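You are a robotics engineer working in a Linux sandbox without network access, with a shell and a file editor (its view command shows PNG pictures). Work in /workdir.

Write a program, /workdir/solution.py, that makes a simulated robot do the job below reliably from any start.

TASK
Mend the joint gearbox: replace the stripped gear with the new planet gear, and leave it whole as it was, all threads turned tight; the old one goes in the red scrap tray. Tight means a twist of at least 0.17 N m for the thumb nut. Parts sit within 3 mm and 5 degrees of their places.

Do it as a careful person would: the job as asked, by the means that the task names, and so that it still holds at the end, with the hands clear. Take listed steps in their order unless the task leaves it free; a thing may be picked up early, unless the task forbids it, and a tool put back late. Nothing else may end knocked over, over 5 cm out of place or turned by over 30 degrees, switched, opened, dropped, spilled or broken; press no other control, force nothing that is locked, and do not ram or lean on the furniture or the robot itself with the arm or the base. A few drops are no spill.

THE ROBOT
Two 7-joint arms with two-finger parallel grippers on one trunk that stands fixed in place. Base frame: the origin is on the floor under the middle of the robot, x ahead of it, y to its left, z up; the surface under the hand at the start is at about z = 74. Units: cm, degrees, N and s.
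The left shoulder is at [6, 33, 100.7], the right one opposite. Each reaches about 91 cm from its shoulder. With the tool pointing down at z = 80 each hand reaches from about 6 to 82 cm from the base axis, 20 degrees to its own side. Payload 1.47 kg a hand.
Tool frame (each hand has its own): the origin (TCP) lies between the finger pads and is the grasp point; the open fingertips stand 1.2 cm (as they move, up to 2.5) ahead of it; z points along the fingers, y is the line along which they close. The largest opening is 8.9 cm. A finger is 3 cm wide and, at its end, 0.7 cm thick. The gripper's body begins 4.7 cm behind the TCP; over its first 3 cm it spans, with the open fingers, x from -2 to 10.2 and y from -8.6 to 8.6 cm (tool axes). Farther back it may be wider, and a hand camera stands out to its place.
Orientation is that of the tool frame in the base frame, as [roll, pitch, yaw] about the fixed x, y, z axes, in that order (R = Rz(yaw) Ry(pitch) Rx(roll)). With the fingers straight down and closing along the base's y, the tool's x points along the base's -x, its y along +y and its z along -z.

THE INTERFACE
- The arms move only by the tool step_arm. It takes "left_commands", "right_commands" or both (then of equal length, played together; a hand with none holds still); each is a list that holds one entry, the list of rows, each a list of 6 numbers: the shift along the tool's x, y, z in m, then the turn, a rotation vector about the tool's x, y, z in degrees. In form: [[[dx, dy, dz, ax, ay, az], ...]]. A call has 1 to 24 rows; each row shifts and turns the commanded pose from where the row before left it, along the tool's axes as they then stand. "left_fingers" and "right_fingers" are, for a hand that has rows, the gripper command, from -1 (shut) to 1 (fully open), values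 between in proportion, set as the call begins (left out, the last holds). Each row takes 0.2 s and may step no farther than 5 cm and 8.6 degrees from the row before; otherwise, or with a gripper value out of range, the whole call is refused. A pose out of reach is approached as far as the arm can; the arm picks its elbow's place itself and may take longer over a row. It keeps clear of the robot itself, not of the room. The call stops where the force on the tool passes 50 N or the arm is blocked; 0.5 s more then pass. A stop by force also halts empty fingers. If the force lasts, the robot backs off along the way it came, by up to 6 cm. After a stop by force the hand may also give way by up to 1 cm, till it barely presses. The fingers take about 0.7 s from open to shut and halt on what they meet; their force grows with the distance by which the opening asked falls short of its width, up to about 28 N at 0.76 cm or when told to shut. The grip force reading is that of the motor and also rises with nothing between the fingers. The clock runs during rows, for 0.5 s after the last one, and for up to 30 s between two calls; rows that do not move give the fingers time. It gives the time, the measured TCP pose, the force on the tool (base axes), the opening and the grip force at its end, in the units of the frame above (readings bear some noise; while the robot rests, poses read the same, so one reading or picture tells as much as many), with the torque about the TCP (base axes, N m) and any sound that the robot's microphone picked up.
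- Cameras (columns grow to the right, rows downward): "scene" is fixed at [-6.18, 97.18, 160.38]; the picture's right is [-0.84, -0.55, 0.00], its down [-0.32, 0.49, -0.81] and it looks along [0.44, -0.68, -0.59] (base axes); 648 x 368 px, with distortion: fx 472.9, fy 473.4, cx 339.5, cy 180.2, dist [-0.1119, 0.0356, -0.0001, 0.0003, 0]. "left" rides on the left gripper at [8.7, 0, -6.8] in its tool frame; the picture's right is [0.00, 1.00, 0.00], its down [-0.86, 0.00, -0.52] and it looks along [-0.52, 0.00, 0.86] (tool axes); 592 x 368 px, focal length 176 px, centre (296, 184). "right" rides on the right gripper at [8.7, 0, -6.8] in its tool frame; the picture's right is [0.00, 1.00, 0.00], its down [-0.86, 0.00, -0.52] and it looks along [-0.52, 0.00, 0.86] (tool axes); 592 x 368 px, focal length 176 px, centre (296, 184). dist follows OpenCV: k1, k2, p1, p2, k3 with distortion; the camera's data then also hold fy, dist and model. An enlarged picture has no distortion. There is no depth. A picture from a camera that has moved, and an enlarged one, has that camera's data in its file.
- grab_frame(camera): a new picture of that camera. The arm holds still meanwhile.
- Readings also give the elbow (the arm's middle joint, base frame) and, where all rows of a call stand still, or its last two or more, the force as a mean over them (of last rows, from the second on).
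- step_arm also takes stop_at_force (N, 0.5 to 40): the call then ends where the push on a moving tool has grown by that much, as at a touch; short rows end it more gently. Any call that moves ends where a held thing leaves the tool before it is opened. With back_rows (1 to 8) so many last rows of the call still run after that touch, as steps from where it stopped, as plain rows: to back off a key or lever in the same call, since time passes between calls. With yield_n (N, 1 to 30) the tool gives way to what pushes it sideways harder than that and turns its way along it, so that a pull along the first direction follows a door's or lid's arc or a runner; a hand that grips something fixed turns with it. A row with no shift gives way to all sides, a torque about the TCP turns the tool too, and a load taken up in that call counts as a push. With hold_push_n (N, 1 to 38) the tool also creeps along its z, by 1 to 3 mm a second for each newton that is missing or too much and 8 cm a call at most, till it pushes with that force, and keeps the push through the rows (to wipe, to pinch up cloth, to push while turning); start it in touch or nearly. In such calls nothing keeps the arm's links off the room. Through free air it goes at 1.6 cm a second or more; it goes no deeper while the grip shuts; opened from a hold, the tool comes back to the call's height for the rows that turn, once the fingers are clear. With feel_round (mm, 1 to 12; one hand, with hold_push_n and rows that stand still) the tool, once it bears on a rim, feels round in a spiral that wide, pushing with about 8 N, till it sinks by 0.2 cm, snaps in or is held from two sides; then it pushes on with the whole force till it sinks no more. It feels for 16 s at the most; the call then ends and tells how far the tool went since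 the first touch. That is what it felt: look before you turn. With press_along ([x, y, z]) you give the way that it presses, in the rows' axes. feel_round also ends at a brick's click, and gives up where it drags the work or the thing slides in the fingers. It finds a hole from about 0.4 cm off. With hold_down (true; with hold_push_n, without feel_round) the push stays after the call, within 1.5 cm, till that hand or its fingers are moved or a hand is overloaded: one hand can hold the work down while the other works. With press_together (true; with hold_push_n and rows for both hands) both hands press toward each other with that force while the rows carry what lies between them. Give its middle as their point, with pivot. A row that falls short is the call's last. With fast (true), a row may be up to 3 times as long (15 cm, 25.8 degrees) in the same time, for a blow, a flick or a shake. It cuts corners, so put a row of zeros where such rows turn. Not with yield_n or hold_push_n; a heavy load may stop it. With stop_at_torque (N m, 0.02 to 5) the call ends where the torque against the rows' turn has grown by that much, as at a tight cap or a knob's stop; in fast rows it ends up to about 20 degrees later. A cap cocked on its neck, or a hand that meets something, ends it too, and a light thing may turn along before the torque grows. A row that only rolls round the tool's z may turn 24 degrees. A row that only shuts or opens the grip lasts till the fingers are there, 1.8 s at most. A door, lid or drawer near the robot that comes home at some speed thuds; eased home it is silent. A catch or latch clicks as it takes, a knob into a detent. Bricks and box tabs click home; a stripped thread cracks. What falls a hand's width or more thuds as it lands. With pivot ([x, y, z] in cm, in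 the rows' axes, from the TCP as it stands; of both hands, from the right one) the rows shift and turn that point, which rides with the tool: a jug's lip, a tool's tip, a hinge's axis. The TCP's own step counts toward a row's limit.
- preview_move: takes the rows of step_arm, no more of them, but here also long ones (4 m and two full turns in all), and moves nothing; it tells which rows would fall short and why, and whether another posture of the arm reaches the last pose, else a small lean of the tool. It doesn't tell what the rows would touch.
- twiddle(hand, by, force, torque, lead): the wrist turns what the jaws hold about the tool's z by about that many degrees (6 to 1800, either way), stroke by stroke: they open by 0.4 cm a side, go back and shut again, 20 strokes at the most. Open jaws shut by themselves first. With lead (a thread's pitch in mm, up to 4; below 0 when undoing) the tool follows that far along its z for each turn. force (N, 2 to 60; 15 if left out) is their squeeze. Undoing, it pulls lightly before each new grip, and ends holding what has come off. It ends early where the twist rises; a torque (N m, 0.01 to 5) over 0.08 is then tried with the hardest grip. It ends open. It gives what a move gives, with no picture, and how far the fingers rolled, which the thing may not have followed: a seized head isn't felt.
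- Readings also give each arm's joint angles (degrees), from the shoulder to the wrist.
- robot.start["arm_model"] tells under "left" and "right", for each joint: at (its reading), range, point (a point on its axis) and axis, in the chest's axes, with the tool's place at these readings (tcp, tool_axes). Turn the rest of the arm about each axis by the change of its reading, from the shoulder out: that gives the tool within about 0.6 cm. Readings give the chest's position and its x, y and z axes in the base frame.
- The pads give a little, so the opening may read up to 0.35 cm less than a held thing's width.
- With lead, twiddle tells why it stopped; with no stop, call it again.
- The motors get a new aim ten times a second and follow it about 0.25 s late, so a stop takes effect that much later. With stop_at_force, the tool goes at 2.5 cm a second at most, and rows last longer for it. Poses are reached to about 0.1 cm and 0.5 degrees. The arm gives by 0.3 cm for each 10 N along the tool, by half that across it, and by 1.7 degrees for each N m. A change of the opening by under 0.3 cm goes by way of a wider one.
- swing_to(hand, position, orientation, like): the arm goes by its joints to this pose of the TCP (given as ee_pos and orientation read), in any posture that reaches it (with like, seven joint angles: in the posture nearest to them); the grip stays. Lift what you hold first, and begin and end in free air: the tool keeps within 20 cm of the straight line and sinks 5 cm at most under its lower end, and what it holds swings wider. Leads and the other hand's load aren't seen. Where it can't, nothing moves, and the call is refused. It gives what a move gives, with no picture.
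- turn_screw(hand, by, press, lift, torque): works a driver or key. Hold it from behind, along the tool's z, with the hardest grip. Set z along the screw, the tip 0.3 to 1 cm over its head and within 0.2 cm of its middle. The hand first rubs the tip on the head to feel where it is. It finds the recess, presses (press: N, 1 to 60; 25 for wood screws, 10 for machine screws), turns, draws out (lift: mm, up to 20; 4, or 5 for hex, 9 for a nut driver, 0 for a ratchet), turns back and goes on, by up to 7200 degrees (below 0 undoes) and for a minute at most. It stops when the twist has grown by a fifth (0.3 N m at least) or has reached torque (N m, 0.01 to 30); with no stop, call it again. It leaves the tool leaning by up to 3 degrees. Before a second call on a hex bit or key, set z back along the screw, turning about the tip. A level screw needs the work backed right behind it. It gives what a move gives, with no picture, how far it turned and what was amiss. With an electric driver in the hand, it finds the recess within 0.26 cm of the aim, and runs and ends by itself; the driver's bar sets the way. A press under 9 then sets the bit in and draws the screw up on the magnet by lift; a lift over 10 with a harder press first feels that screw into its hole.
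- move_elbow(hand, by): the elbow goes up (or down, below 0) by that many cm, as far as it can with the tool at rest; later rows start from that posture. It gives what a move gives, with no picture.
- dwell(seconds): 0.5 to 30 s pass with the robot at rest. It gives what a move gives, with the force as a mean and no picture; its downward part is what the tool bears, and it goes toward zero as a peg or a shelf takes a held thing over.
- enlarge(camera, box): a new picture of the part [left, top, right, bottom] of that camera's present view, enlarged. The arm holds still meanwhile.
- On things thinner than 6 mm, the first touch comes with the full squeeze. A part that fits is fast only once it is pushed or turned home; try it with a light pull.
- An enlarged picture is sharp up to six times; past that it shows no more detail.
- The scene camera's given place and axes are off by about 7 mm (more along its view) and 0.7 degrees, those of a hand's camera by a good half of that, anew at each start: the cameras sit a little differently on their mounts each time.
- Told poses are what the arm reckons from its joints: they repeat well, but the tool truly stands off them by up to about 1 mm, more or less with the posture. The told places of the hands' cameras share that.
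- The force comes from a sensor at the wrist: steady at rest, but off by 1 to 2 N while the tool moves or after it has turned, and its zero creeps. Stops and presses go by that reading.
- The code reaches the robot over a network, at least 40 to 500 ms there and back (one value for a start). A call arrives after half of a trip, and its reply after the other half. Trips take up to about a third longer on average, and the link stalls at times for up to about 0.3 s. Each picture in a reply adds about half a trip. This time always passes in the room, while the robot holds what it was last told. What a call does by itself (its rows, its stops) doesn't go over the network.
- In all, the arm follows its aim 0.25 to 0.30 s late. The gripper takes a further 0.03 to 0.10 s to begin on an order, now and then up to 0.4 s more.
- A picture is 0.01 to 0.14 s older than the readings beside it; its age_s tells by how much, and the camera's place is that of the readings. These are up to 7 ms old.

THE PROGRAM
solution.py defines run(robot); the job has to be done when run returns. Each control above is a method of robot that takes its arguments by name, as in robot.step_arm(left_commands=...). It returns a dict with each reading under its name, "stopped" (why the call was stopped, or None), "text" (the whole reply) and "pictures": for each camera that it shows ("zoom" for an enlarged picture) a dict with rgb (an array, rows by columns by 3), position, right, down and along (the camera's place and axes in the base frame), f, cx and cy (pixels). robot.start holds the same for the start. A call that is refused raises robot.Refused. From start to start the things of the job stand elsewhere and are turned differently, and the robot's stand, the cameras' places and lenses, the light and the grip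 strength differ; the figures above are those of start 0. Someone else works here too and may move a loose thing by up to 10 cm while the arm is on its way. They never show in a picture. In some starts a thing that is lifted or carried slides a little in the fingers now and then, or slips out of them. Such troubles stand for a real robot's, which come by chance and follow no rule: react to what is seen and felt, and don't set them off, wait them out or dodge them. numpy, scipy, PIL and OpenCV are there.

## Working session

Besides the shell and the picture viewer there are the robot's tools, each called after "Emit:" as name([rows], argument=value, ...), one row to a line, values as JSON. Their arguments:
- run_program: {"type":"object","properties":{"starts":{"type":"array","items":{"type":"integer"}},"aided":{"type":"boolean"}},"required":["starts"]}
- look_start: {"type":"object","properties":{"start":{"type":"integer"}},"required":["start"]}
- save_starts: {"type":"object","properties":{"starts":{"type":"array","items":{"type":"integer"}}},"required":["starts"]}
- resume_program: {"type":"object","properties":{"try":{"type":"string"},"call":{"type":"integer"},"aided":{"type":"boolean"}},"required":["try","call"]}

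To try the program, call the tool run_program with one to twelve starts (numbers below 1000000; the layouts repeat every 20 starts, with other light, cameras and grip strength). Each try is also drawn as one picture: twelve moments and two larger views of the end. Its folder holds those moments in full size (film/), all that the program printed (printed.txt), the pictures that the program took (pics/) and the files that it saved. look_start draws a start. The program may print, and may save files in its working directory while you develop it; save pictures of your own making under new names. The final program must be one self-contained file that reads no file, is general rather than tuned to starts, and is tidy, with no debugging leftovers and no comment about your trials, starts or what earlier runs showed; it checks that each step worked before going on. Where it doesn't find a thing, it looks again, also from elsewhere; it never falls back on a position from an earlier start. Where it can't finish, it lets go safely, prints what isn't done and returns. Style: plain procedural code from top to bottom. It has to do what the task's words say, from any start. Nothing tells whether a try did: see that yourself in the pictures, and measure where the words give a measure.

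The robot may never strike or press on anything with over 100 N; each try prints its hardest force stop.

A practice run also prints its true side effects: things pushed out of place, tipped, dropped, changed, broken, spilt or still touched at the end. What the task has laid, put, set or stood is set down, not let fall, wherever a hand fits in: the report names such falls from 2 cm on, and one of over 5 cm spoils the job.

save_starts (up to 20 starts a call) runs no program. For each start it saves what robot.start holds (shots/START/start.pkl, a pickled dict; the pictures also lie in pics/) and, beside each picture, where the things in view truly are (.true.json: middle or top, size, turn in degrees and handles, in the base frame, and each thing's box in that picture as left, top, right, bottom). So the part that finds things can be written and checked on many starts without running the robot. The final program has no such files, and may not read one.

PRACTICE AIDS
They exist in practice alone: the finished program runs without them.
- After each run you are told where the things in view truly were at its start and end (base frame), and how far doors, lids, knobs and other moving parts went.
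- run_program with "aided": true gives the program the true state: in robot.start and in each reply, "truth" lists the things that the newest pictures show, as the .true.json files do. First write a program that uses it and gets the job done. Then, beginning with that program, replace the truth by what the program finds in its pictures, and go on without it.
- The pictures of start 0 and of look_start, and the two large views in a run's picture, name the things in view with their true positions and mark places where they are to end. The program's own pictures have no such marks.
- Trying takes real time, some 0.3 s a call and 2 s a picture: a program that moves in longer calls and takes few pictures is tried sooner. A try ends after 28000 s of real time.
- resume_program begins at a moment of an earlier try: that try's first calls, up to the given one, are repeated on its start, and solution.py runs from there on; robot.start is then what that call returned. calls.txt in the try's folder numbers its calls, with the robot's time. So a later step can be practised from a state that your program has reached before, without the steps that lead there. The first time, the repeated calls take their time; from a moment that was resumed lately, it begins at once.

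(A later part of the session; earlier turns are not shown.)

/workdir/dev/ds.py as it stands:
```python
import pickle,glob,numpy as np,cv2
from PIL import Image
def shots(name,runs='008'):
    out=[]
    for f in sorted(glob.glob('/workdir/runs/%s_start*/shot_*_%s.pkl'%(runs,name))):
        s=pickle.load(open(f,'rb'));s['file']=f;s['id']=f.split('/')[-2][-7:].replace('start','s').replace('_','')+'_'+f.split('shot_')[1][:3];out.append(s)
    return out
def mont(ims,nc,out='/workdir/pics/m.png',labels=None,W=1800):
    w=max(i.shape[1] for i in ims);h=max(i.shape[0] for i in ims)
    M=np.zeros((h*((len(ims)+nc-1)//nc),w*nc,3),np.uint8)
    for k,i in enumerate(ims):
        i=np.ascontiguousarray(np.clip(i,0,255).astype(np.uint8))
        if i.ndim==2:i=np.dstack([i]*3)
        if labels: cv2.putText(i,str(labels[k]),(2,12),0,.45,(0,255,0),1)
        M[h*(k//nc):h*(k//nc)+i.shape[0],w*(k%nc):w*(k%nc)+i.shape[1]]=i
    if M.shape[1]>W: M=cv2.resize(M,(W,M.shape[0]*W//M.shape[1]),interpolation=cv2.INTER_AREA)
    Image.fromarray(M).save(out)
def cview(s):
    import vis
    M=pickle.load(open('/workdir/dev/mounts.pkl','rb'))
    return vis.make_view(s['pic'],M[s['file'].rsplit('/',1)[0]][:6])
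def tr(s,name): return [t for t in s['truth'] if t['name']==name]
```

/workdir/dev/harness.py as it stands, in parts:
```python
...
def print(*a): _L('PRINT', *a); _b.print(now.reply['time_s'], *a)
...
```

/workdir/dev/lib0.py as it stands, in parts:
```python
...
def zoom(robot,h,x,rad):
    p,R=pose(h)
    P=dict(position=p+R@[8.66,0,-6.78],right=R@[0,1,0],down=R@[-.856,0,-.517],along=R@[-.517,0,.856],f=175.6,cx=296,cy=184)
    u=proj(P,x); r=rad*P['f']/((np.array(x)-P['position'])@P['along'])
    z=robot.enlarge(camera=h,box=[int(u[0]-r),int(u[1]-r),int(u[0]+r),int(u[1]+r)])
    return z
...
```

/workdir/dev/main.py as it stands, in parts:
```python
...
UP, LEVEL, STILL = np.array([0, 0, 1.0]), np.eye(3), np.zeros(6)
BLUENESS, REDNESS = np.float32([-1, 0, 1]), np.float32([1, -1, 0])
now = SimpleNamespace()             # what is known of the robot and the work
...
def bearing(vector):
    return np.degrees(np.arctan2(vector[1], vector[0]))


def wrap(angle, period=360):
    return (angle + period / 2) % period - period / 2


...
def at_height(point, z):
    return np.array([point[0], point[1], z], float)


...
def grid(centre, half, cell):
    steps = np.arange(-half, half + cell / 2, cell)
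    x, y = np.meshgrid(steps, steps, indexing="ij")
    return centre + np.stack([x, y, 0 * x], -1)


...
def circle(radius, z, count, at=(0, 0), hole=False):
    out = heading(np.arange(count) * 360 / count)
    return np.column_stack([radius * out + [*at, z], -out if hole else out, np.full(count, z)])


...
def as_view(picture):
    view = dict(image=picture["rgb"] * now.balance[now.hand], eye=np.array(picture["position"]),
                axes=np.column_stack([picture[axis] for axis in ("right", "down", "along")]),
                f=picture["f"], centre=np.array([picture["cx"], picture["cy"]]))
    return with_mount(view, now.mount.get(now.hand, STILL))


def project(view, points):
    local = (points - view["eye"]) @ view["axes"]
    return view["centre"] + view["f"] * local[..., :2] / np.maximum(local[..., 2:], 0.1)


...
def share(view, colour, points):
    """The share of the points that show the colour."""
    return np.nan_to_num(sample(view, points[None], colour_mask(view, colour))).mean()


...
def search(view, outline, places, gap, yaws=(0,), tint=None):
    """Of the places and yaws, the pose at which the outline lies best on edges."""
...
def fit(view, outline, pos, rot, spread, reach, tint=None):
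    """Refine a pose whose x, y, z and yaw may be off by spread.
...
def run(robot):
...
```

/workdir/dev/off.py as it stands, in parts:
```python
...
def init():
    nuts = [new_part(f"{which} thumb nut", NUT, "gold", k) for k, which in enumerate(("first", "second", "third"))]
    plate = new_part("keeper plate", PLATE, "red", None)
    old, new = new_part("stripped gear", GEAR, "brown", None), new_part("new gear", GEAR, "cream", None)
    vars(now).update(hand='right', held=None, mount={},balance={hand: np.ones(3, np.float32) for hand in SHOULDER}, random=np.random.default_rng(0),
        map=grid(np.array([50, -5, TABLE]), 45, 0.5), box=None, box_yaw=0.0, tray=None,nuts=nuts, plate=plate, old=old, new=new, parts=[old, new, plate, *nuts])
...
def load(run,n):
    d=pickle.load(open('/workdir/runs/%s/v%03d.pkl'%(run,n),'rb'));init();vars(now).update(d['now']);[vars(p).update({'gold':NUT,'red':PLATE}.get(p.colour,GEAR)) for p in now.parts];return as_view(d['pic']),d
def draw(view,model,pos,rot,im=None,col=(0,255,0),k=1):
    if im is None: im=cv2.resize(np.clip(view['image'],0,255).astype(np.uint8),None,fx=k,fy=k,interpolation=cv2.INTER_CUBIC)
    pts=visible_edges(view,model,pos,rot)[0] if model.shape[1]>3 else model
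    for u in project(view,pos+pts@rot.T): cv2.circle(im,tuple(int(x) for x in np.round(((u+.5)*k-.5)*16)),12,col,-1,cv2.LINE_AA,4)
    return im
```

Emit:
run_program(starts=[724512,36893,451074,809635,272156,665997,143878,928419,387268,590100,71233,846046])

```text
start 724512: the program ran to its end; ended at 1049 s after 487 calls; force stops 0; side effects: none; picture: runs/029_start724512/film.png
truly, at the start (base frame, cm): joint motor middle [44.3, 0.1, 78.2], turned -90.0 degrees; ring gear middle [44.3, 0.1, 78.9], turned 0.0 degrees; sun gear middle [44.3, 0.1, 79.6], turned -90.0 degrees; planet gear middle [48.4, 0.1, 79.6], turned 0.0 degrees; planet gear middle [62.1, -14.4, 75.3], turned -114.0 degrees; planet gear middle [42.3, -3.4, 79.6], turned -120.0 degrees; keeper plate middle [45.4, 0.1, 81.9], turned -90.0 degrees; thumb nut middle [48.4, 0.1, 82.4], turned -90.0 degrees; thumb nut middle [42.3, 3.6, 82.4], turned -90.0 degrees; thumb nut middle [42.3, -3.4, 82.4], turned -90.0 degrees; stripped gear middle [42.3, 3.5, 79.6], turned 120.0 degrees; red scrap tray top [62.4, 14.1, 74.4], turned -168.0 degrees; red plug middle [43.2, -26.9, 74.7], turned 0.0 degrees; black plug middle [37.0, -26.9, 74.6], turned 0.0 degrees; orange plug middle [49.4, -26.9, 74.7], turned 0.0 degrees; scrap tray middle [62.4, 14.1, 75.5], turned -168.0 degrees
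truly, at the end (base frame, cm): joint motor middle [44.3, 0.0, 78.2], turned -90.0 degrees; ring gear middle [44.3, 0.1, 78.9], turned 0.0 degrees; sun gear middle [44.3, 0.1, 79.6], turned -90.0 degrees; planet gear middle [48.4, 0.0, 79.6], turned 0.0 degrees; planet gear middle [42.3, 3.6, 79.6], turned -119.0 degrees; planet gear middle [42.3, -3.5, 79.6], turned -120.0 degrees; keeper plate middle [45.4, 0.0, 81.9], turned -90.0 degrees; thumb nut middle [48.4, 0.0, 82.4], turned 173.0 degrees; thumb nut middle [42.3, 3.6, 82.5], turned -118.0 degrees; thumb nut middle [42.3, -3.5, 82.5], turned -128.0 degrees; stripped gear middle [62.5, 14.1, 75.7], turned 120.0 degrees; red scrap tray top [62.4, 14.1, 74.4], turned -168.0 degrees; black plug middle [37.0, -26.9, 74.6], turned 0.0 degrees; red plug middle [43.2, -26.9, 74.7], turned 0.0 degrees; orange plug middle [49.4, -26.9, 74.7], turned 0.0 degrees
Trying to put on the first thumb nut: the fingers did not close on the first thumb nut.
The gearbox is mended.

start 36893: the program ran to its end; ended at 1044 s after 452 calls; force stops 0; side effects: none; picture: runs/029_start36893/film.png
truly, at the start (base frame, cm): joint motor middle [44.8, -11.0, 78.2], turned -63.0 degrees; ring gear middle [44.8, -11.0, 78.9], turned 27.0 degrees; sun gear middle [44.8, -11.0, 79.6], turned -63.0 degrees; planet gear middle [48.4, -9.1, 79.6], turned 27.0 degrees; planet gear middle [61.2, -0.2, 75.3], turned -68.0 degrees; planet gear middle [44.6, -15.0, 79.6], turned -93.0 degrees; keeper plate middle [45.7, -10.5, 81.9], turned -63.0 degrees; thumb nut middle [48.4, -9.1, 82.4], turned -63.0 degrees; thumb nut middle [41.4, -8.8, 82.4], turned -63.0 degrees; thumb nut middle [44.6, -15.0, 82.4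], turned -63.0 degrees; stripped gear middle [41.4, -8.8, 79.6], turned 147.0 degrees; red scrap tray top [56.5, 10.5, 74.4], turned -90.0 degrees; scrap tray middle [56.5, 10.5, 75.5], turned -90.0 degrees; red plug middle [43.2, -41.9, 74.7], turned 0.0 degrees; black plug middle [37.0, -41.9, 74.6], turned 0.0 degrees; orange plug middle [49.4, -41.9, 74.7], turned 0.0 degrees
truly, at the end (base frame, cm): joint motor middle [44.7, -11.0, 78.2], turned -62.0 degrees; ring gear middle [44.7, -11.0, 78.9], turned 28.0 degrees; sun gear middle [44.7, -11.0, 79.6], turned -62.0 degrees; planet gear middle [48.3, -9.1, 79.6], turned 28.0 degrees; planet gear middle [41.3, -8.9, 79.6], turned -68.0 degrees; planet gear middle [44.5, -15.0, 79.6], turned -92.0 degrees; keeper plate middle [45.7, -10.5, 81.9], turned -62.0 degrees; thumb nut middle [48.3, -9.1, 82.5], turned 27.0 degrees; thumb nut middle [41.2, -8.8, 82.5], turned -10.0 degrees; thumb nut middle [44.5, -15.0, 82.5], turned -101.0 degrees; stripped gear middle [56.6, 10.5, 75.7], turned 157.0 degrees; red scrap tray top [56.5, 10.5, 74.4], turned -90.0 degrees; black plug middle [37.0, -41.9, 74.6], turned 0.0 degrees; red plug middle [43.2, -41.9, 74.7], turned 0.0 degrees; orange plug middle [49.4, -41.9, 74.7], turned 0.0 degrees
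The gearbox is mended.

start 451074: the program ran to its end; ended at 934 s after 436 calls; force stops 0; side effects: none; picture: runs/029_start451074/film.png
truly, at the start (base frame, cm): joint motor middle [32.7, -17.7, 78.2], turned -78.0 degrees; ring gear middle [32.7, -17.7, 78.9], turned 12.0 degrees; sun gear middle [32.7, -17.7, 79.6], turned -78.0 degrees; planet gear middle [36.6, -16.8, 79.6], turned 12.0 degrees; planet gear middle [54.1, -23.9, 75.3], turned -122.0 degrees; planet gear middle [31.4, -21.6, 79.6], turned -108.0 degrees; keeper plate middle [33.7, -17.5, 81.9], turned -78.0 degrees; thumb nut middle [36.6, -16.8, 82.4], turned -78.0 degrees; thumb nut middle [29.9, -14.7, 82.4], turned -78.0 degrees; thumb nut middle [31.4, -21.6, 82.4], turned -78.0 degrees; stripped gear middle [30.0, -14.8, 79.6], turned 132.0 degrees; red scrap tray top [50.9, -3.9, 74.4], turned 83.0 degrees; gearbox leaflet middle [71.1, -1.0, 87.3], turned -89.0 degrees; scrap tray middle [50.9, -3.9, 75.5], turned 83.0 degrees; orange plug middle [39.4, -36.9, 74.7], turned 0.0 degrees; red plug middle [33.2, -36.9, 74.7], turned 0.0 degrees
truly, at the end (base frame, cm): joint motor middle [32.6, -17.7, 78.2], turned -78.0 degrees; ring gear middle [32.6, -17.7, 78.9], turned 12.0 degrees; sun gear middle [32.6, -17.7, 79.6], turned -78.0 degrees; planet gear middle [36.6, -16.9, 79.6], turned 12.0 degrees; planet gear middle [29.9, -14.7, 79.6], turned -107.0 degrees; planet gear middle [31.4, -21.6, 79.6], turned -108.0 degrees; keeper plate middle [33.7, -17.5, 81.9], turned -78.0 degrees; thumb nut middle [36.6, -16.9, 82.5], turned -95.0 degrees; thumb nut middle [29.9, -14.7, 82.5], turned -110.0 degrees; thumb nut middle [31.4, -21.6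, 82.5], turned -110.0 degrees; stripped gear middle [50.9, -3.9, 75.7], turned 133.0 degrees; red scrap tray top [50.9, -3.9, 74.4], turned 83.0 degrees; red plug middle [33.2, -36.9, 74.7], turned 0.0 degrees; black plug middle [27.0, -36.9, 74.6], turned 0.0 degrees; orange plug middle [39.4, -36.9, 74.7], turned 0.0 degrees
The gearbox is mended.

start 809635: the program ran to its end; ended at 1012 s after 458 calls; force stops 0; side effects: none; picture: runs/029_start809635/film.png
truly, at the start (base frame, cm): joint motor middle [55.7, 6.1, 78.2], turned -97.0 degrees; ring gear middle [55.7, 6.1, 78.9], turned -7.0 degrees; sun gear middle [55.7, 6.1, 79.6], turned -97.0 degrees; planet gear middle [59.7, 5.6, 79.6], turned -7.0 degrees; planet gear middle [51.6, -8.2, 75.3], turned 8.0 degrees; planet gear middle [53.3, 2.8, 79.6], turned -127.0 degrees; keeper plate middle [56.7, 6.0, 81.9], turned -97.0 degrees; thumb nut middle [59.7, 5.6, 82.4], turned -97.0 degrees; thumb nut middle [54.1, 9.8, 82.4], turned -97.0 degrees; thumb nut middle [53.3, 2.8, 82.4], turned -97.0 degrees; stripped gear middle [54.1, 9.7, 79.6], turned 113.0 degrees; red scrap tray top [51.5, 25.5, 74.4], turned -90.0 degrees; scrap tray middle [51.5, 25.5, 75.5], turned -90.0 degrees; orange plug middle [44.4, -26.9, 74.7], turned 0.0 degrees; gearbox leaflet middle [77.4, -1.2, 87.3], turned -90.0 degrees; red plug middle [38.2, -26.9, 74.7], turned 0.0 degrees
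truly, at the end (base frame, cm): joint motor middle [55.7, 6.2, 78.2], turned -97.0 degrees; ring gear middle [55.7, 6.2, 78.9], turned -7.0 degrees; sun gear middle [55.7, 6.1, 79.6], turned -97.0 degrees; planet gear middle [59.8, 5.7, 79.6], turned -7.0 degrees; planet gear middle [54.2, 9.9, 79.6], turned 66.0 degrees; planet gear middle [53.3, 2.9, 79.6], turned -127.0 degrees; keeper plate middle [56.7, 6.1, 81.9], turned -97.0 degrees; thumb nut middle [59.8, 5.7, 82.5], turned -3.0 degrees; thumb nut middle [54.2, 9.9, 82.5], turned -106.0 degrees; thumb nut middle [53.3, 2.9, 82.5], turned 9.0 degrees; stripped gear middle [51.7, 25.4, 75.7], turned 143.0 degrees; red scrap tray top [51.5, 25.5, 74.4], turned -90.0 degrees; black plug middle [32.0, -26.9, 74.6], turned 0.0 degrees; red plug middle [38.2, -26.9, 74.7], turned 0.0 degrees; orange plug middle [44.4, -26.9, 74.7], turned 0.0 degrees
Trying to put on the second thumb nut: the fingers did not close on the second thumb nut.
The gearbox is mended.

start 272156: the program ran to its end; ended at 1051 s after 456 calls; force stops 0; side effects: none; picture: runs/029_start272156/film.png
truly, at the start (base frame, cm): joint motor middle [42.0, 2.5, 78.2], turned -107.0 degrees; ring gear middle [42.0, 2.5, 78.9], turned -17.0 degrees; sun gear middle [42.0, 2.5, 79.6], turned -107.0 degrees; planet gear middle [45.9, 1.3, 79.6], turned -17.0 degrees; planet gear middle [44.5, -17.8, 75.3], turned -169.0 degrees; planet gear middle [39.1, -0.3, 79.6], turned -137.0 degrees; keeper plate middle [43.0, 2.2, 81.9], turned -107.0 degrees; thumb nut middle [45.9, 1.3, 82.4], turned -107.0 degrees; thumb nut middle [41.1, 6.4, 82.4], turned -107.0 degrees; thumb nut middle [39.1, -0.3, 82.4],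 turned -107.0 degrees; stripped gear middle [41.1, 6.4, 79.6], turned 103.0 degrees; red scrap tray top [51.5, 25.5, 74.4], turned -90.0 degrees; orange plug middle [44.4, -26.9, 74.7], turned 0.0 degrees; red plug middle [38.2, -26.9, 74.7], turned 0.0 degrees; scrap tray middle [51.5, 25.5, 75.5], turned -90.0 degrees; black plug middle [32.0, -26.9, 74.6], turned 0.0 degrees
truly, at the end (base frame, cm): joint motor middle [42.0, 2.5, 78.2], turned -107.0 degrees; ring gear middle [42.0, 2.5, 78.9], turned -17.0 degrees; sun gear middle [42.0, 2.5, 79.6], turned -107.0 degrees; planet gear middle [45.9, 1.3, 79.6], turned -17.0 degrees; planet gear middle [41.1, 6.4, 79.6], turned -161.0 degrees; planet gear middle [39.1, -0.3, 79.6], turned -137.0 degrees; keeper plate middle [43.0, 2.2, 81.9], turned -107.0 degrees; thumb nut middle [45.9, 1.3, 82.5], turned -145.0 degrees; thumb nut middle [41.1, 6.4, 82.5], turned -125.0 degrees; thumb nut middle [39.1, -0.3, 82.5], turned -150.0 degrees; stripped gear middle [51.6, 25.6, 75.7], turned 133.0 degrees; red scrap tray top [51.5, 25.5, 74.4], turned -90.0 degrees; black plug middle [32.0, -26.9, 74.6], turned 0.0 degrees; red plug middle [38.2, -26.9, 74.7], turned 0.0 degrees; orange plug middle [44.4, -26.9, 74.7], turned 0.0 degrees
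The gearbox is mended.

start 665997: the program ran to its end; ended at 956 s after 436 calls; force stops 0; side effects: none; picture: runs/029_start665997/film.png
truly, at the start (base frame, cm): joint motor middle [30.8, -6.1, 78.2], turned -94.0 degrees; ring gear middle [30.8, -6.1, 78.9], turned -4.0 degrees; sun gear middle [30.8, -6.1, 79.6], turned -94.0 degrees; planet gear middle [34.9, -6.4, 79.6], turned -4.0 degrees; planet gear middle [54.1, -10.7, 75.3], turned 118.0 degrees; planet gear middle [28.6, -9.5, 79.6], turned -124.0 degrees; keeper plate middle [31.9, -6.2, 81.9], turned -94.0 degrees; thumb nut middle [34.9, -6.4, 82.4], turned -94.0 degrees; thumb nut middle [29.0, -2.5, 82.4], turned -94.0 degrees; thumb nut middle [28.6, -9.5, 82.4], turned -94.0 degrees; stripped gear middle [29.1, -2.6, 79.6], turned 116.0 degrees; red scrap tray top [51.7, 7.3, 74.4], turned -145.0 degrees; orange plug middle [39.4, -31.9, 74.7], turned 0.0 degrees; red plug middle [33.2, -31.9, 74.7], turned 0.0 degrees; black plug middle [27.0, -31.9, 74.6], turned 0.0 degrees; scrap tray middle [51.7, 7.3, 75.5], turned -145.0 degrees
truly, at the end (base frame, cm): joint motor middle [30.8, -6.2, 78.2], turned -94.0 degrees; ring gear middle [30.8, -6.2, 78.9], turned -4.0 degrees; sun gear middle [30.8, -6.2, 79.6], turned -94.0 degrees; planet gear middle [34.8, -6.4, 79.6], turned -4.0 degrees; planet gear middle [29.0, -2.5, 79.6], turned 115.0 degrees; planet gear middle [28.5, -9.6, 79.6], turned -124.0 degrees; keeper plate middle [31.8, -6.3, 81.9], turned -94.0 degrees; thumb nut middle [34.8, -6.5, 82.4], turned 119.0 degrees; thumb nut middle [29.0, -2.6, 82.4], turned 123.0 degrees; thumb nut middle [28.5, -9.6, 82.4], turned 104.0 degrees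; stripped gear middle [51.7, 7.3, 75.7], turned 116.0 degrees; red scrap tray top [51.7, 7.3, 74.4], turned -145.0 degrees; red plug middle [33.2, -31.9, 74.7], turned 0.0 degrees; black plug middle [27.0, -31.9, 74.6], turned 0.0 degrees; orange plug middle [39.4, -31.9, 74.7], turned 0.0 degrees
The gearbox is mended.

start 143878: the program ran to its end; ended at 1008 s after 474 calls; force stops 0; side effects: none; picture: runs/029_start143878/film.png
truly, at the start (base frame, cm): joint motor middle [53.8, -6.7, 78.2], turned -99.0 degrees; ring gear middle [53.8, -6.7, 78.9], turned -9.0 degrees; sun gear middle [53.8, -6.7, 79.6], turned -99.0 degrees; planet gear middle [57.9, -7.3, 79.6], turned -9.0 degrees; planet gear middle [53.5, -25.7, 75.3], turned -63.0 degrees; planet gear middle [51.3, -9.8, 79.6], turned -129.0 degrees; keeper plate middle [54.9, -6.8, 81.9], turned -99.0 degrees; thumb nut middle [57.8, -7.3, 82.4], turned -99.0 degrees; thumb nut middle [52.4, -2.9, 82.4], turned -99.0 degrees; thumb nut middle [51.3, -9.8, 82.4], turned -99.0 degrees; stripped gear middle [52.4, -3.0, 79.6], turned 111.0 degrees; red scrap tray top [56.5, 10.5, 74.4], turned -90.0 degrees; scrap tray middle [56.5, 10.5, 75.5], turned -90.0 degrees; black plug middle [37.0, -41.9, 74.6], turned 0.0 degrees; red plug middle [43.2, -41.9, 74.7], turned 0.0 degrees; orange plug middle [49.4, -41.9, 74.7], turned 0.0 degrees
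truly, at the end (base frame, cm): joint motor middle [53.8, -6.7, 78.2], turned -98.0 degrees; ring gear middle [53.8, -6.7, 78.9], turned -8.0 degrees; sun gear middle [53.8, -6.7, 79.6], turned -98.0 degrees; planet gear middle [57.8, -7.3, 79.6], turned -8.0 degrees; planet gear middle [52.3, -3.0, 79.6], turned -56.0 degrees; planet gear middle [51.3, -9.9, 79.6], turned -128.0 degrees; keeper plate middle [54.8, -6.8, 81.9], turned -98.0 degrees; thumb nut middle [57.8, -7.3, 82.4], turned 177.0 degrees; thumb nut middle [52.3, -2.9, 82.4], turned -165.0 degrees; thumb nut middle [51.3, -9.9, 82.4], turned -71.0 degrees; stripped gear middle [56.5, 10.4, 75.7], turned 111.0 degrees; red scrap tray top [56.5, 10.5, 74.4], turned -90.0 degrees; black plug middle [37.0, -41.9, 74.6], turned 0.0 degrees; red plug middle [43.2, -41.9, 74.7], turned 0.0 degrees; orange plug middle [49.4, -41.9, 74.7], turned 0.0 degrees
Trying to put on the new gear: the fingers did not close on the new gear.
The gearbox is mended.

start 928419: the program ran to its end; ended at 982 s after 428 calls; force stops 0; side effects: none; picture: runs/029_start928419/film.png
truly, at the start (base frame, cm): joint motor middle [42.8, -13.3, 78.2], turned -86.0 degrees; ring gear middle [42.8, -13.3, 78.9], turned 4.0 degrees; sun gear middle [42.8, -13.3, 79.6], turned -86.0 degrees; planet gear middle [46.9, -13.1, 79.6], turned 4.0 degrees; planet gear middle [58.7, -22.4, 75.3], turned 160.0 degrees; planet gear middle [41.0, -17.0, 79.6], turned -116.0 degrees; keeper plate middle [43.9, -13.3, 81.9], turned -86.0 degrees; thumb nut middle [46.9, -13.1, 82.4], turned -86.0 degrees; thumb nut middle [40.6, -10.0, 82.4], turned -86.0 degrees; thumb nut middle [41.0, -17.0, 82.4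], turned -86.0 degrees; stripped gear middle [40.6, -10.0, 79.6], turned 124.0 degrees; red scrap tray top [62.7, -4.5, 74.4], turned -28.0 degrees; scrap tray middle [62.7, -4.5, 75.5], turned -28.0 degrees; black plug middle [37.0, -41.9, 74.6], turned 0.0 degrees; red plug middle [43.2, -41.9, 74.7], turned 0.0 degrees; orange plug middle [49.4, -41.9, 74.7], turned 0.0 degrees
truly, at the end (base frame, cm): joint motor middle [42.8, -13.3, 78.2], turned -86.0 degrees; ring gear middle [42.8, -13.3, 78.9], turned 4.0 degrees; sun gear middle [42.8, -13.3, 79.6], turned -86.0 degrees; planet gear middle [46.9, -13.1, 79.6], turned 4.0 degrees; planet gear middle [40.6, -10.0, 79.6], turned -92.0 degrees; planet gear middle [41.0, -17.0, 79.6], turned -116.0 degrees; keeper plate middle [43.9, -13.3, 81.9], turned -86.0 degrees; thumb nut middle [46.9, -13.1, 82.5], turned -147.0 degrees; thumb nut middle [40.6, -10.0, 82.4], turned -153.0 degrees; thumb nut middle [41.0, -17.0, 82.4], turned -101.0 degrees; stripped gear middle [62.7, -4.4, 75.7], turned 93.0 degrees; red scrap tray top [62.7, -4.5, 74.4], turned -28.0 degrees; black plug middle [37.0, -41.9, 74.6], turned 0.0 degrees; red plug middle [43.2, -41.9, 74.7], turned 0.0 degrees; orange plug middle [49.4, -41.9, 74.7], turned 0.0 degrees
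The gearbox is mended.

start 387268: the program ran to its end; ended at 942 s after 446 calls; force stops 0; side effects: none; picture: runs/029_start387268/film.png
truly, at the start (base frame, cm): joint motor middle [51.6, -14.5, 78.2], turned -98.0 degrees; ring gear middle [51.6, -14.5, 78.9], turned -8.0 degrees; sun gear middle [51.6, -14.5, 79.6], turned -98.0 degrees; planet gear middle [55.6, -15.1, 79.6], turned -8.0 degrees; planet gear middle [32.8, -19.3, 75.3], turned 140.0 degrees; planet gear middle [49.1, -17.8, 79.6], turned -128.0 degrees; keeper plate middle [52.6, -14.7, 81.9], turned -98.0 degrees; thumb nut middle [55.6, -15.1, 82.4], turned -98.0 degrees; thumb nut middle [50.0, -10.8, 82.4], turned -98.0 degrees; thumb nut middle [49.1, -17.7, 82.4], turned -98.0 degrees; stripped gear middle [50.1, -10.9, 79.6], turned 112.0 degrees; red scrap tray top [31.4, -4.9, 74.4], turned -44.0 degrees; orange plug middle [39.4, -41.9, 74.7], turned 0.0 degrees; gearbox leaflet middle [73.9, -6.3, 87.3], turned -92.0 degrees; red plug middle [33.2, -41.9, 74.7], turned 0.0 degrees; black plug middle [27.0, -41.9, 74.6], turned 0.0 degrees
truly, at the end (base frame, cm): joint motor middle [51.4, -14.6, 78.2], turned -98.0 degrees; ring gear middle [51.4, -14.6, 78.9], turned -8.0 degrees; sun gear middle [51.4, -14.6, 79.6], turned -98.0 degrees; planet gear middle [55.4, -15.1, 79.6], turned -8.0 degrees; planet gear middle [49.9, -10.8, 79.6], turned 88.0 degrees; planet gear middle [48.9, -17.8, 79.6], turned -128.0 degrees; keeper plate middle [52.5, -14.7, 81.9], turned -97.0 degrees; thumb nut middle [55.4, -15.1, 82.4], turned -167.0 degrees; thumb nut middle [49.9, -10.8, 82.5], turned -37.0 degrees; thumb nut middle [48.9, -17.8, 82.5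], turned 81.0 degrees; stripped gear middle [31.5, -4.8, 75.7], turned 142.0 degrees; red scrap tray top [31.4, -4.9, 74.4], turned -44.0 degrees; red plug middle [33.2, -41.9, 74.7], turned 0.0 degrees; black plug middle [27.0, -41.9, 74.6], turned 0.0 degrees; orange plug middle [39.4, -41.9, 74.7], turned 0.0 degrees
Trying to put on the new gear: the fingers did not close on the new gear.
The gearbox is mended.

start 590100: the program ran to its end; ended at 1180 s after 491 calls; force stops 0; side effects: none; picture: runs/029_start590100/film.png
truly, at the start (base frame, cm): joint motor middle [38.3, 16.9, 78.2], turned -92.0 degrees; ring gear middle [38.3, 16.9, 78.9], turned -2.0 degrees; sun gear middle [38.3, 16.9, 79.6], turned -92.0 degrees; planet gear middle [42.3, 16.7, 79.6], turned -2.0 degrees; planet gear middle [43.9, 1.0, 75.3], turned 56.0 degrees; planet gear middle [36.1, 13.4, 79.6], turned -122.0 degrees; keeper plate middle [39.3, 16.8, 81.9], turned -92.0 degrees; thumb nut middle [42.3, 16.7, 82.4], turned -92.0 degrees; thumb nut middle [36.4, 20.4, 82.4], turned -92.0 degrees; thumb nut middle [36.1, 13.4, 82.4], turned -92.0 degrees; stripped gear middle [36.4, 20.4, 79.6], turned 118.0 degrees; red scrap tray top [54.1, 11.7, 74.4], turned 91.0 degrees; orange plug middle [39.4, -26.9, 74.7], turned 0.0 degrees; scrap tray middle [54.1, 11.7, 75.5], turned 91.0 degrees; red plug middle [33.2, -26.9, 74.7], turned 0.0 degrees; black plug middle [27.0, -26.9, 74.6], turned 0.0 degrees
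truly, at the end (base frame, cm): joint motor middle [38.1, 16.9, 78.2], turned -92.0 degrees; ring gear middle [38.1, 16.9, 78.9], turned -2.0 degrees; sun gear middle [38.1, 16.9, 79.6], turned -92.0 degrees; planet gear middle [42.2, 16.8, 79.6], turned -2.0 degrees; planet gear middle [36.2, 20.4, 79.6], turned 119.0 degrees; planet gear middle [36.0, 13.4, 79.6], turned -122.0 degrees; keeper plate middle [39.1, 16.8, 81.9], turned -92.0 degrees; thumb nut middle [42.2, 16.8, 82.5], turned 75.0 degrees; thumb nut middle [36.2, 20.5, 82.5], turned 47.0 degrees; thumb nut middle [36.0, 13.5, 82.5], turned 121.0 degrees; stripped gear middle [54.2, 11.8, 75.7], turned 98.0 degrees; red scrap tray top [54.1, 11.7, 74.4], turned 91.0 degrees; red plug middle [33.2, -26.9, 74.7], turned 0.0 degrees; black plug middle [27.0, -26.9, 74.6], turned 0.0 degrees; orange plug middle [39.4, -26.9, 74.7], turned 0.0 degrees
Trying to put on the keeper plate: the keeper plate does not sit straight in the fingers.
Trying to put on the keeper plate: the keeper plate does not sit straight in the fingers.
The gearbox is mended.

start 71233: the program ran to its end; ended at 987 s after 458 calls; force stops 0; side effects: none; picture: runs/029_start71233/film.png
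truly, at the start (base frame, cm): joint motor middle [44.8, -11.0, 78.2], turned -63.0 degrees; ring gear middle [44.8, -11.0, 78.9], turned 27.0 degrees; sun gear middle [44.8, -11.0, 79.6], turned -63.0 degrees; planet gear middle [48.4, -9.1, 79.6], turned 27.0 degrees; planet gear middle [61.2, -0.2, 75.3], turned -68.0 degrees; planet gear middle [44.6, -15.1, 79.6], turned -93.0 degrees; keeper plate middle [45.7, -10.5, 81.9], turned -63.0 degrees; thumb nut middle [48.4, -9.1, 82.4], turned -63.0 degrees; thumb nut middle [41.4, -8.8, 82.4], turned -63.0 degrees; thumb nut middle [44.6, -15.0, 82.4], turned -63.0 degrees; stripped gear middle [41.4, -8.9, 79.6], turned 147.0 degrees; red scrap tray top [56.5, 10.5, 74.4], turned -90.0 degrees; orange plug middle [49.4, -41.9, 74.7], turned 0.0 degrees; scrap tray middle [56.5, 10.5, 75.5], turned -90.0 degrees; red plug middle [43.2, -41.9, 74.7], turned 0.0 degrees; black plug middle [37.0, -41.9, 74.6], turned 0.0 degrees
truly, at the end (base frame, cm): joint motor middle [44.7, -11.0, 78.2], turned -63.0 degrees; ring gear middle [44.7, -11.0, 78.9], turned 27.0 degrees; sun gear middle [44.7, -11.0, 79.6], turned -63.0 degrees; planet gear middle [48.3, -9.2, 79.6], turned 27.0 degrees; planet gear middle [41.3, -8.8, 79.6], turned -92.0 degrees; planet gear middle [44.5, -15.1, 79.6], turned -93.0 degrees; keeper plate middle [45.6, -10.5, 81.9], turned -63.0 degrees; thumb nut middle [48.3, -9.2, 82.4], turned -98.0 degrees; thumb nut middle [41.3, -8.8, 82.4], turned -122.0 degrees; thumb nut middle [44.5, -15.1, 82.4], turned 143.0 degrees; stripped gear middle [56.6, 10.6, 75.7], turned 157.0 degrees; red scrap tray top [56.5, 10.5, 74.4], turned -90.0 degrees; black plug middle [37.0, -41.9, 74.6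], turned 0.0 degrees; red plug middle [43.2, -41.9, 74.7], turned 0.0 degrees; orange plug middle [49.4, -41.9, 74.7], turned 0.0 degrees
The gearbox is mended.

start 846046: the program ran to its end; ended at 1172 s after 473 calls; force stops 0; side effects: none; picture: runs/029_start846046/film.png
truly, at the start (base frame, cm): joint motor middle [55.9, -11.6, 78.2], turned -86.0 degrees; ring gear middle [55.9, -11.6, 78.9], turned 4.0 degrees; sun gear middle [55.9, -11.6, 79.6], turned -86.0 degrees; planet gear middle [60.0, -11.3, 79.6], turned 4.0 degrees; planet gear middle [56.8, -29.7, 75.3], turned 124.0 degrees; planet gear middle [54.2, -15.3, 79.6], turned -116.0 degrees; keeper plate middle [57.0, -11.5, 81.9], turned -86.0 degrees; thumb nut middle [60.0, -11.3, 82.4], turned -86.0 degrees; thumb nut middle [53.6, -8.3, 82.4], turned -86.0 degrees; thumb nut middle [54.2, -15.3, 82.4], turned -86.0 degrees; stripped gear middle [53.7, -8.3, 79.6], turned 124.0 degrees; red scrap tray top [61.5, 10.5, 74.4], turned -90.0 degrees; scrap tray middle [61.5, 10.5, 75.5], turned -90.0 degrees; black plug middle [42.0, -41.9, 74.6], turned 0.0 degrees; red plug middle [48.2, -41.9, 74.7], turned 0.0 degrees; orange plug middle [54.4, -41.9, 74.7], turned 0.0 degrees
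truly, at the end (base frame, cm): joint motor middle [55.9, -11.6, 78.2], turned -86.0 degrees; ring gear middle [55.9, -11.6, 78.9], turned 4.0 degrees; sun gear middle [55.9, -11.6, 79.6], turned -86.0 degrees; planet gear middle [59.9, -11.3, 79.6], turned 4.0 degrees; planet gear middle [53.6, -8.2, 79.6], turned 100.0 degrees; planet gear middle [54.1, -15.3, 79.6], turned -116.0 degrees; keeper plate middle [56.9, -11.5, 81.9], turned -86.0 degrees; thumb nut middle [59.9, -11.3, 82.4], turned -129.0 degrees; thumb nut middle [53.6, -8.2, 82.5], turned -14.0 degrees; thumb nut middle [54.1, -15.2, 82.5], turned -54.0 degrees; stripped gear middle [61.6, 10.4, 75.7], turned 154.0 degrees; red scrap tray top [61.5, 10.5, 74.4], turned -90.0 degrees; black plug middle [42.0, -41.9, 74.6], turned 0.0 degrees; red plug middle [48.2, -41.9, 74.7], turned 0.0 degrees; orange plug middle [54.4, -41.9, 74.7], turned 0.0 degrees
Trying to put on the second thumb nut: the fingers did not close on the second thumb nut.
The gearbox is mended.
```

View /workdir/runs/028_start618308/film.png

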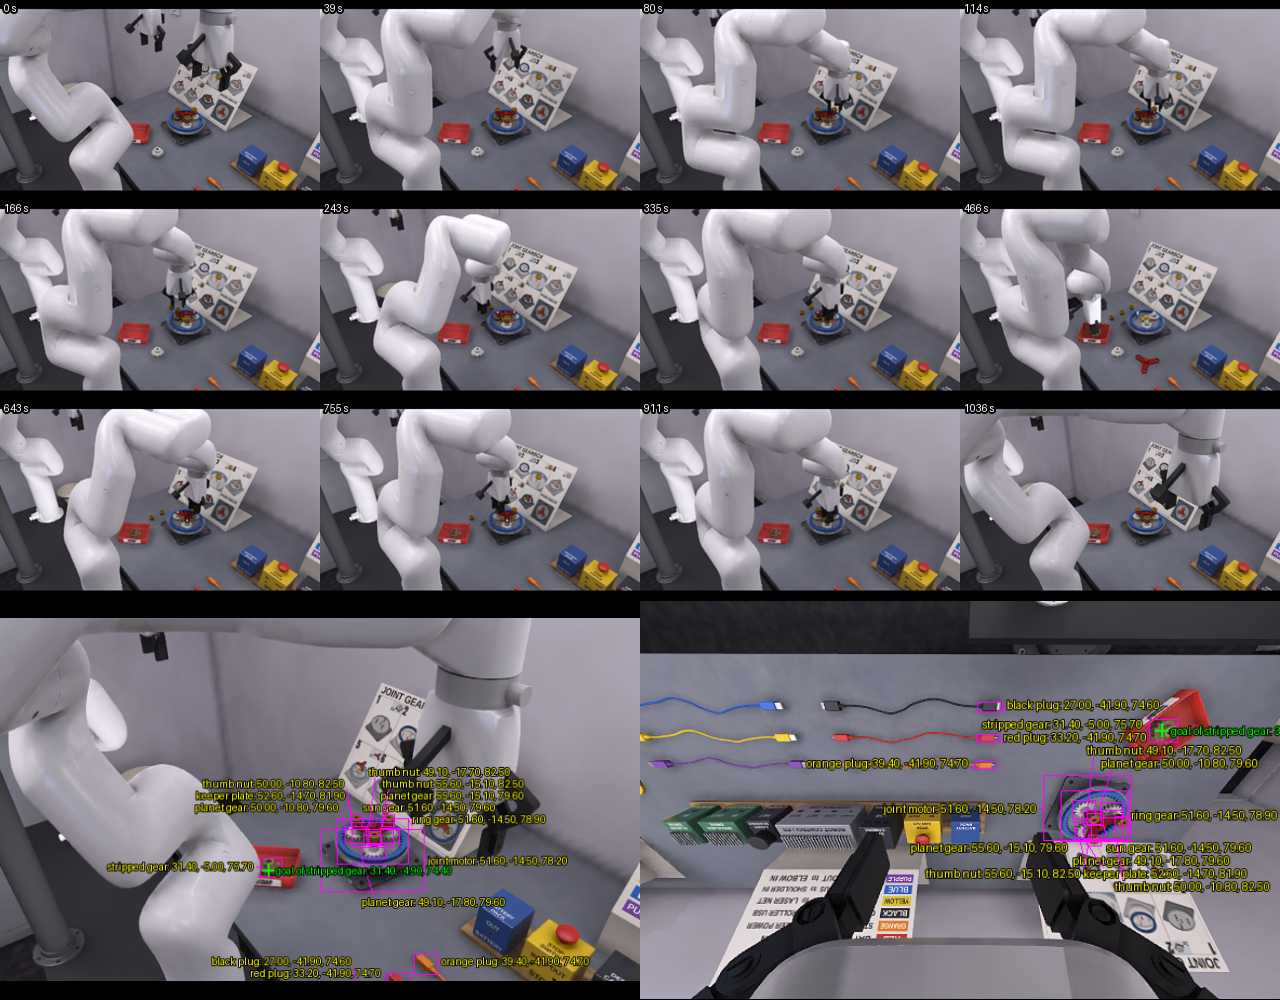

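```bash
cd /workdir/runs/029_start590100; ls; ls pics | grep png | wc -l; ls pics | head -6; python3 - <<'E'
import cv2,glob,numpy as np
f=sorted(glob.glob('pics/*.png'))
ims=[]
for p in f[44:80]:
    im=cv2.resize(cv2.imread(p),(246,153)); cv2.putText(im,p[5:-4],(3,14),0,.5,(0,255,0),1); ims.append(im)
while len(ims)%6: ims.append(0*ims[0])
cv2.imwrite('/workdir/dev/o.png',np.vstack([np.hstack(ims[i:i+6]) for i in range(0,len(ims),6)]))
E
```

```text
calls.txt
film
film.png
pics
printed.txt
solution.py
102
000_left.json
000_left.png
000_right.json
000_right.png
000_scene.json
000_scene.png
```

View /workdir/dev/o.png

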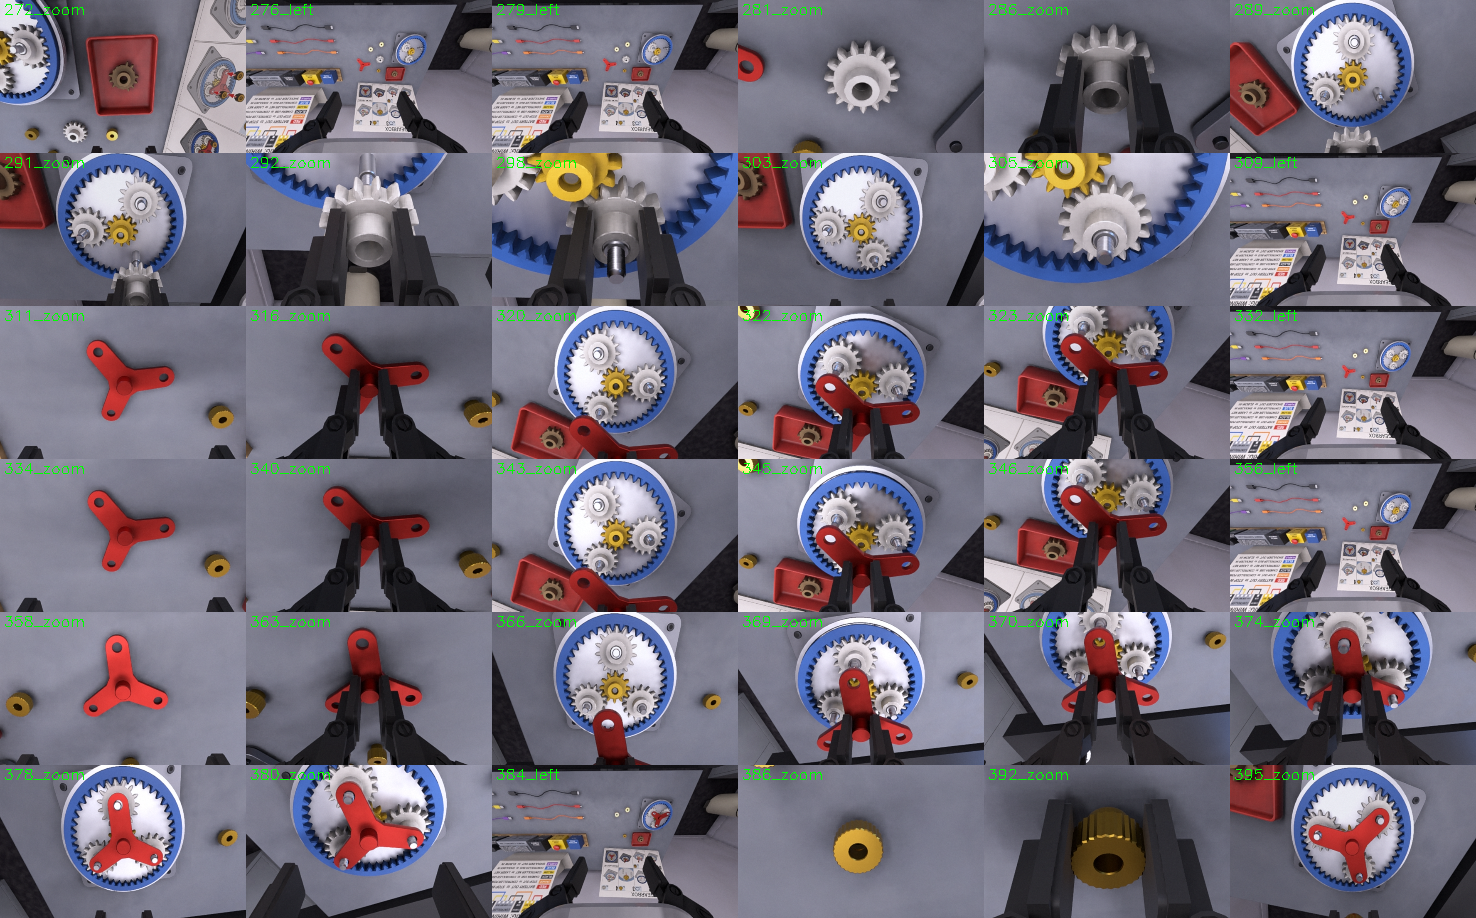

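```bash
cd /workdir/dev; cat ../runs/029_start590100/pics/323_zoom.json; cat > t.py <<'E'
from off import *
import json,glob,sys
from multiprocessing import Pool
def rd(p):
    j=json.load(open(p[:-4]+'.json')); j['rgb']=cv2.imread(p)[...,::-1].copy(); return j
C=np.array([[0,1,0],[-0.857,0,-0.515],[-0.515,0,0.857]]).T
def one(run):
    init(); out=[]
    for p in sorted(glob.glob(run+'/pics/*zoom.png')):
        v=as_view(rd(p)); R=v['axes']@C.T; P=v['eye']-R@[8.7,0,-6.8]
        c=P-now.plate.grip*UP
        if share(v,'red',c+circle(0.4,1.9,12)[:,:3])<0.9: continue
        uv=project(v,c+0.95*UP)
        if abs(uv[0]-296)>25 or abs(uv[1]-184)>25 or not 330<v['f']<400: continue
        s,pos,rot=search(v,now.plate.outline,np.stack([grid(c+z*UP,.6,.15) for z in np.arange(-.9,1,.3)]),0.2,range(0,120,3),REDNESS)
        pos,rot,q=fit(v,now.plate.outline,pos,rot,(1,1,1,10),.4,REDNESS)
        out.append('%s z%.0f a%.0f q%.2f'%(p[-12:-9],c[2],wrap(bearing(rot[:,0])-bearing(R[:,0]),120),q))
    return run[-12:],out
for r in Pool(6).map(one,sorted(glob.glob('../runs/02[89]_*'))): print(*r)
E
OMP_NUM_THREADS=1 python3 t.py
```

```text
{"position": [29.98, 13.83, 94.83], "right": [-0.3471, 0.9378, -0.0079], "down": [0.8024, 0.3013, 0.5152], "along": [0.4856, 0.1724, -0.857], "f": 354.8, "cx": 297.0, "cy": 107.2, "age_s": 0.044}_start129903 ['327 z74 a38 q0.70', '333 z85 a38 q0.68', '337 z81 a38 q0.57']
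_start190351 ['345 z74 a-36 q0.63']
_start255867 ['316 z74 a38 q0.64', '323 z85 a37 q0.68', '327 z81 a38 q0.57']
_start312040 []
_start401225 []
_start537790 []
8_start58721 ['293 z74 a21 q0.61', '299 z85 a21 q0.69', '303 z81 a21 q0.51']
_start618308 []
_start740162 ['323 z74 a52 q0.65', '330 z85 a53 q0.68', '334 z81 a53 q0.50']
8_start84529 ['296 z74 a-48 q0.79', '307 z81 a-48 q0.63']
_start866484 []
_start973146 []
_start143878 []
_start272156 ['326 z74 a-7 q0.83', '333 z85 a-7 q0.81', '337 z81 a-7 q0.69']
9_start36893 ['323 z74 a-8 q0.74', '330 z85 a-8 q0.79', '334 z81 a-8 q0.65']
_start387268 ['313 z74 a-47 q0.57', '319 z85 a-47 q0.62', '324 z81 a-47 q0.53']
_start451074 ['306 z74 a-58 q0.73', '312 z85 a-58 q0.69', '316 z81 a-58 q0.61']
_start590100 ['316 z74 a38 q0.59', '323 z85 a38 q0.58', '340 z74 a38 q0.60', '346 z85 a38 q0.61', '363 z74 a8 q0.75', '370 z85 a8 q0.81', '374 z81 a8 q0.62']
_start665997 []
9_start71233 ['323 z74 a-8 q0.69', '330 z85 a-8 q0.72', '334 z81 a-8 q0.61']
_start724512 []
_start809635 []
_start846046 ['330 z74 a-16 q0.65', '337 z85 a-16 q0.71', '341 z81 a-16 q0.62']
_start928419 ['294 z74 a14 q0.70', '301 z85 a14 q0.68', '305 z81 a14 q0.61']
```

```bash
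cd /workdir/dev; sed -n 315,332p ../runs/029_start590100/calls.txt | tr '\n' ';'; cat > t2.py <<'E'
from off import *
import json
def rd(p):
    j=json.load(open(p[:-4]+'.json')); j['rgb']=cv2.imread(p)[...,::-1].copy(); return j
C=np.array([[0,1,0],[-0.857,0,-0.515],[-0.515,0,0.857]]).T
init(); pl=now.plate; now.held=pl
def V(n):
    v=as_view(rd('../runs/029_start590100/pics/%d_zoom.png'%n)); R=v['axes']@C.T; return v,v['eye']-R@[8.7,0,-6.8],R
ims=[]
for a,b in ((316,323),(340,346),(363,370)):
    v,P,R=V(a); c=at_height(P,74)
    s,pos,rot=search(v,pl.outline,grid(c,.9,.06),0.2,range(0,120,2),REDNESS)
    pos,rot,q=fit(v,pl.outline,pos,rot,(1,1,0,10),.4,REDNESS); print(a,P,pos,bearing(rot[:,0]),q)
    i1=draw(v,pl.outline,pos,rot)
    g=((pos-P)@R,R.T@rot); v,P,R=V(b); pos,rot=P+R@g[0],R@g[1]
    s,p,r=search(v,pl.outline,pos+np.outer(np.arange(-1.2,.8,.05),UP),.2,[bearing(rot[:,0])],REDNESS)
    p2,r2,q=fit(v,pl.outline,p,r,(1,1,0,10),.4,REDNESS); print(b,pos,p,p2,bearing(rot[:,0]),bearing(r2[:,0]),q)
    ims.append(np.hstack([i1,draw(v,pl.outline,p2,r2)]))
cv2.imwrite('o.png',np.vstack(ims[:2])[...,::-1])
E
python3 t2.py; grep -h -A1 "< pick None" ../runs/02[3-7]*/log.txt | head -0; for f in ../runs/0{1,2}*/log.txt; do awk '/^> put_on keeper/{p=1} /^< put_on/{p=0} p&&/^  M/{for(i=1;i<NF;i++) if($i=="w"&&$(i+1)<2&&$(i+1)>1) print $(i+1)}' $f; done | sort | uniq -c | tr '\n' ' '
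```

```text
315 722.5 s step_arm;316 723.8 s step_arm;317 724.2 s enlarge;318 729.9 s step_arm;319 734.3 s step_arm;320 734.7 s enlarge;321 737.0 s step_arm;322 737.4 s enlarge;323 738.0 s enlarge;324 739.6 s step_arm;325 741.9 s step_arm;326 745.2 s step_arm;327 745.5 s enlarge;328 747.0 s step_arm;329 749.4 s step_arm;330 750.9 s step_arm;331 751.3 s enlarge;332 753.9 s step_arm;316 [ 47.59 -10.12  77.36] [ 47.63 -10.1   74.  ] 98.00360407932088 0.5333333333333333
323 [38.19 16.81 84.67] [38.19 16.81 84.47] [38.32 16.86 84.47] 118.44534993605323 118.83380731852507 0.4866666666666667
340 [48.   -9.52 77.43] [47.99 -9.5  74.  ] 98.29382255171474 0.5866666666666667
346 [38.19 16.88 84.61] [38.19 16.88 84.41] [38.3  16.94 84.41] 117.96108375417231 118.35856292267717 0.4866666666666667
363 [47.41 -9.56 77.32] [47.46 -9.61 74.  ] 97.80365667719526 0.6866666666666666
370 [38.17 16.79 84.67] [38.17 16.79 84.67] [38.16 16.79 84.67] 118.31497467042504 118.21331664276705 0.8133333333333334
      2 1.19       2 1.2       4 1.21      14 1.55      16 1.56      42 1.58      14 1.59      71 1.6      85 1.61 
```

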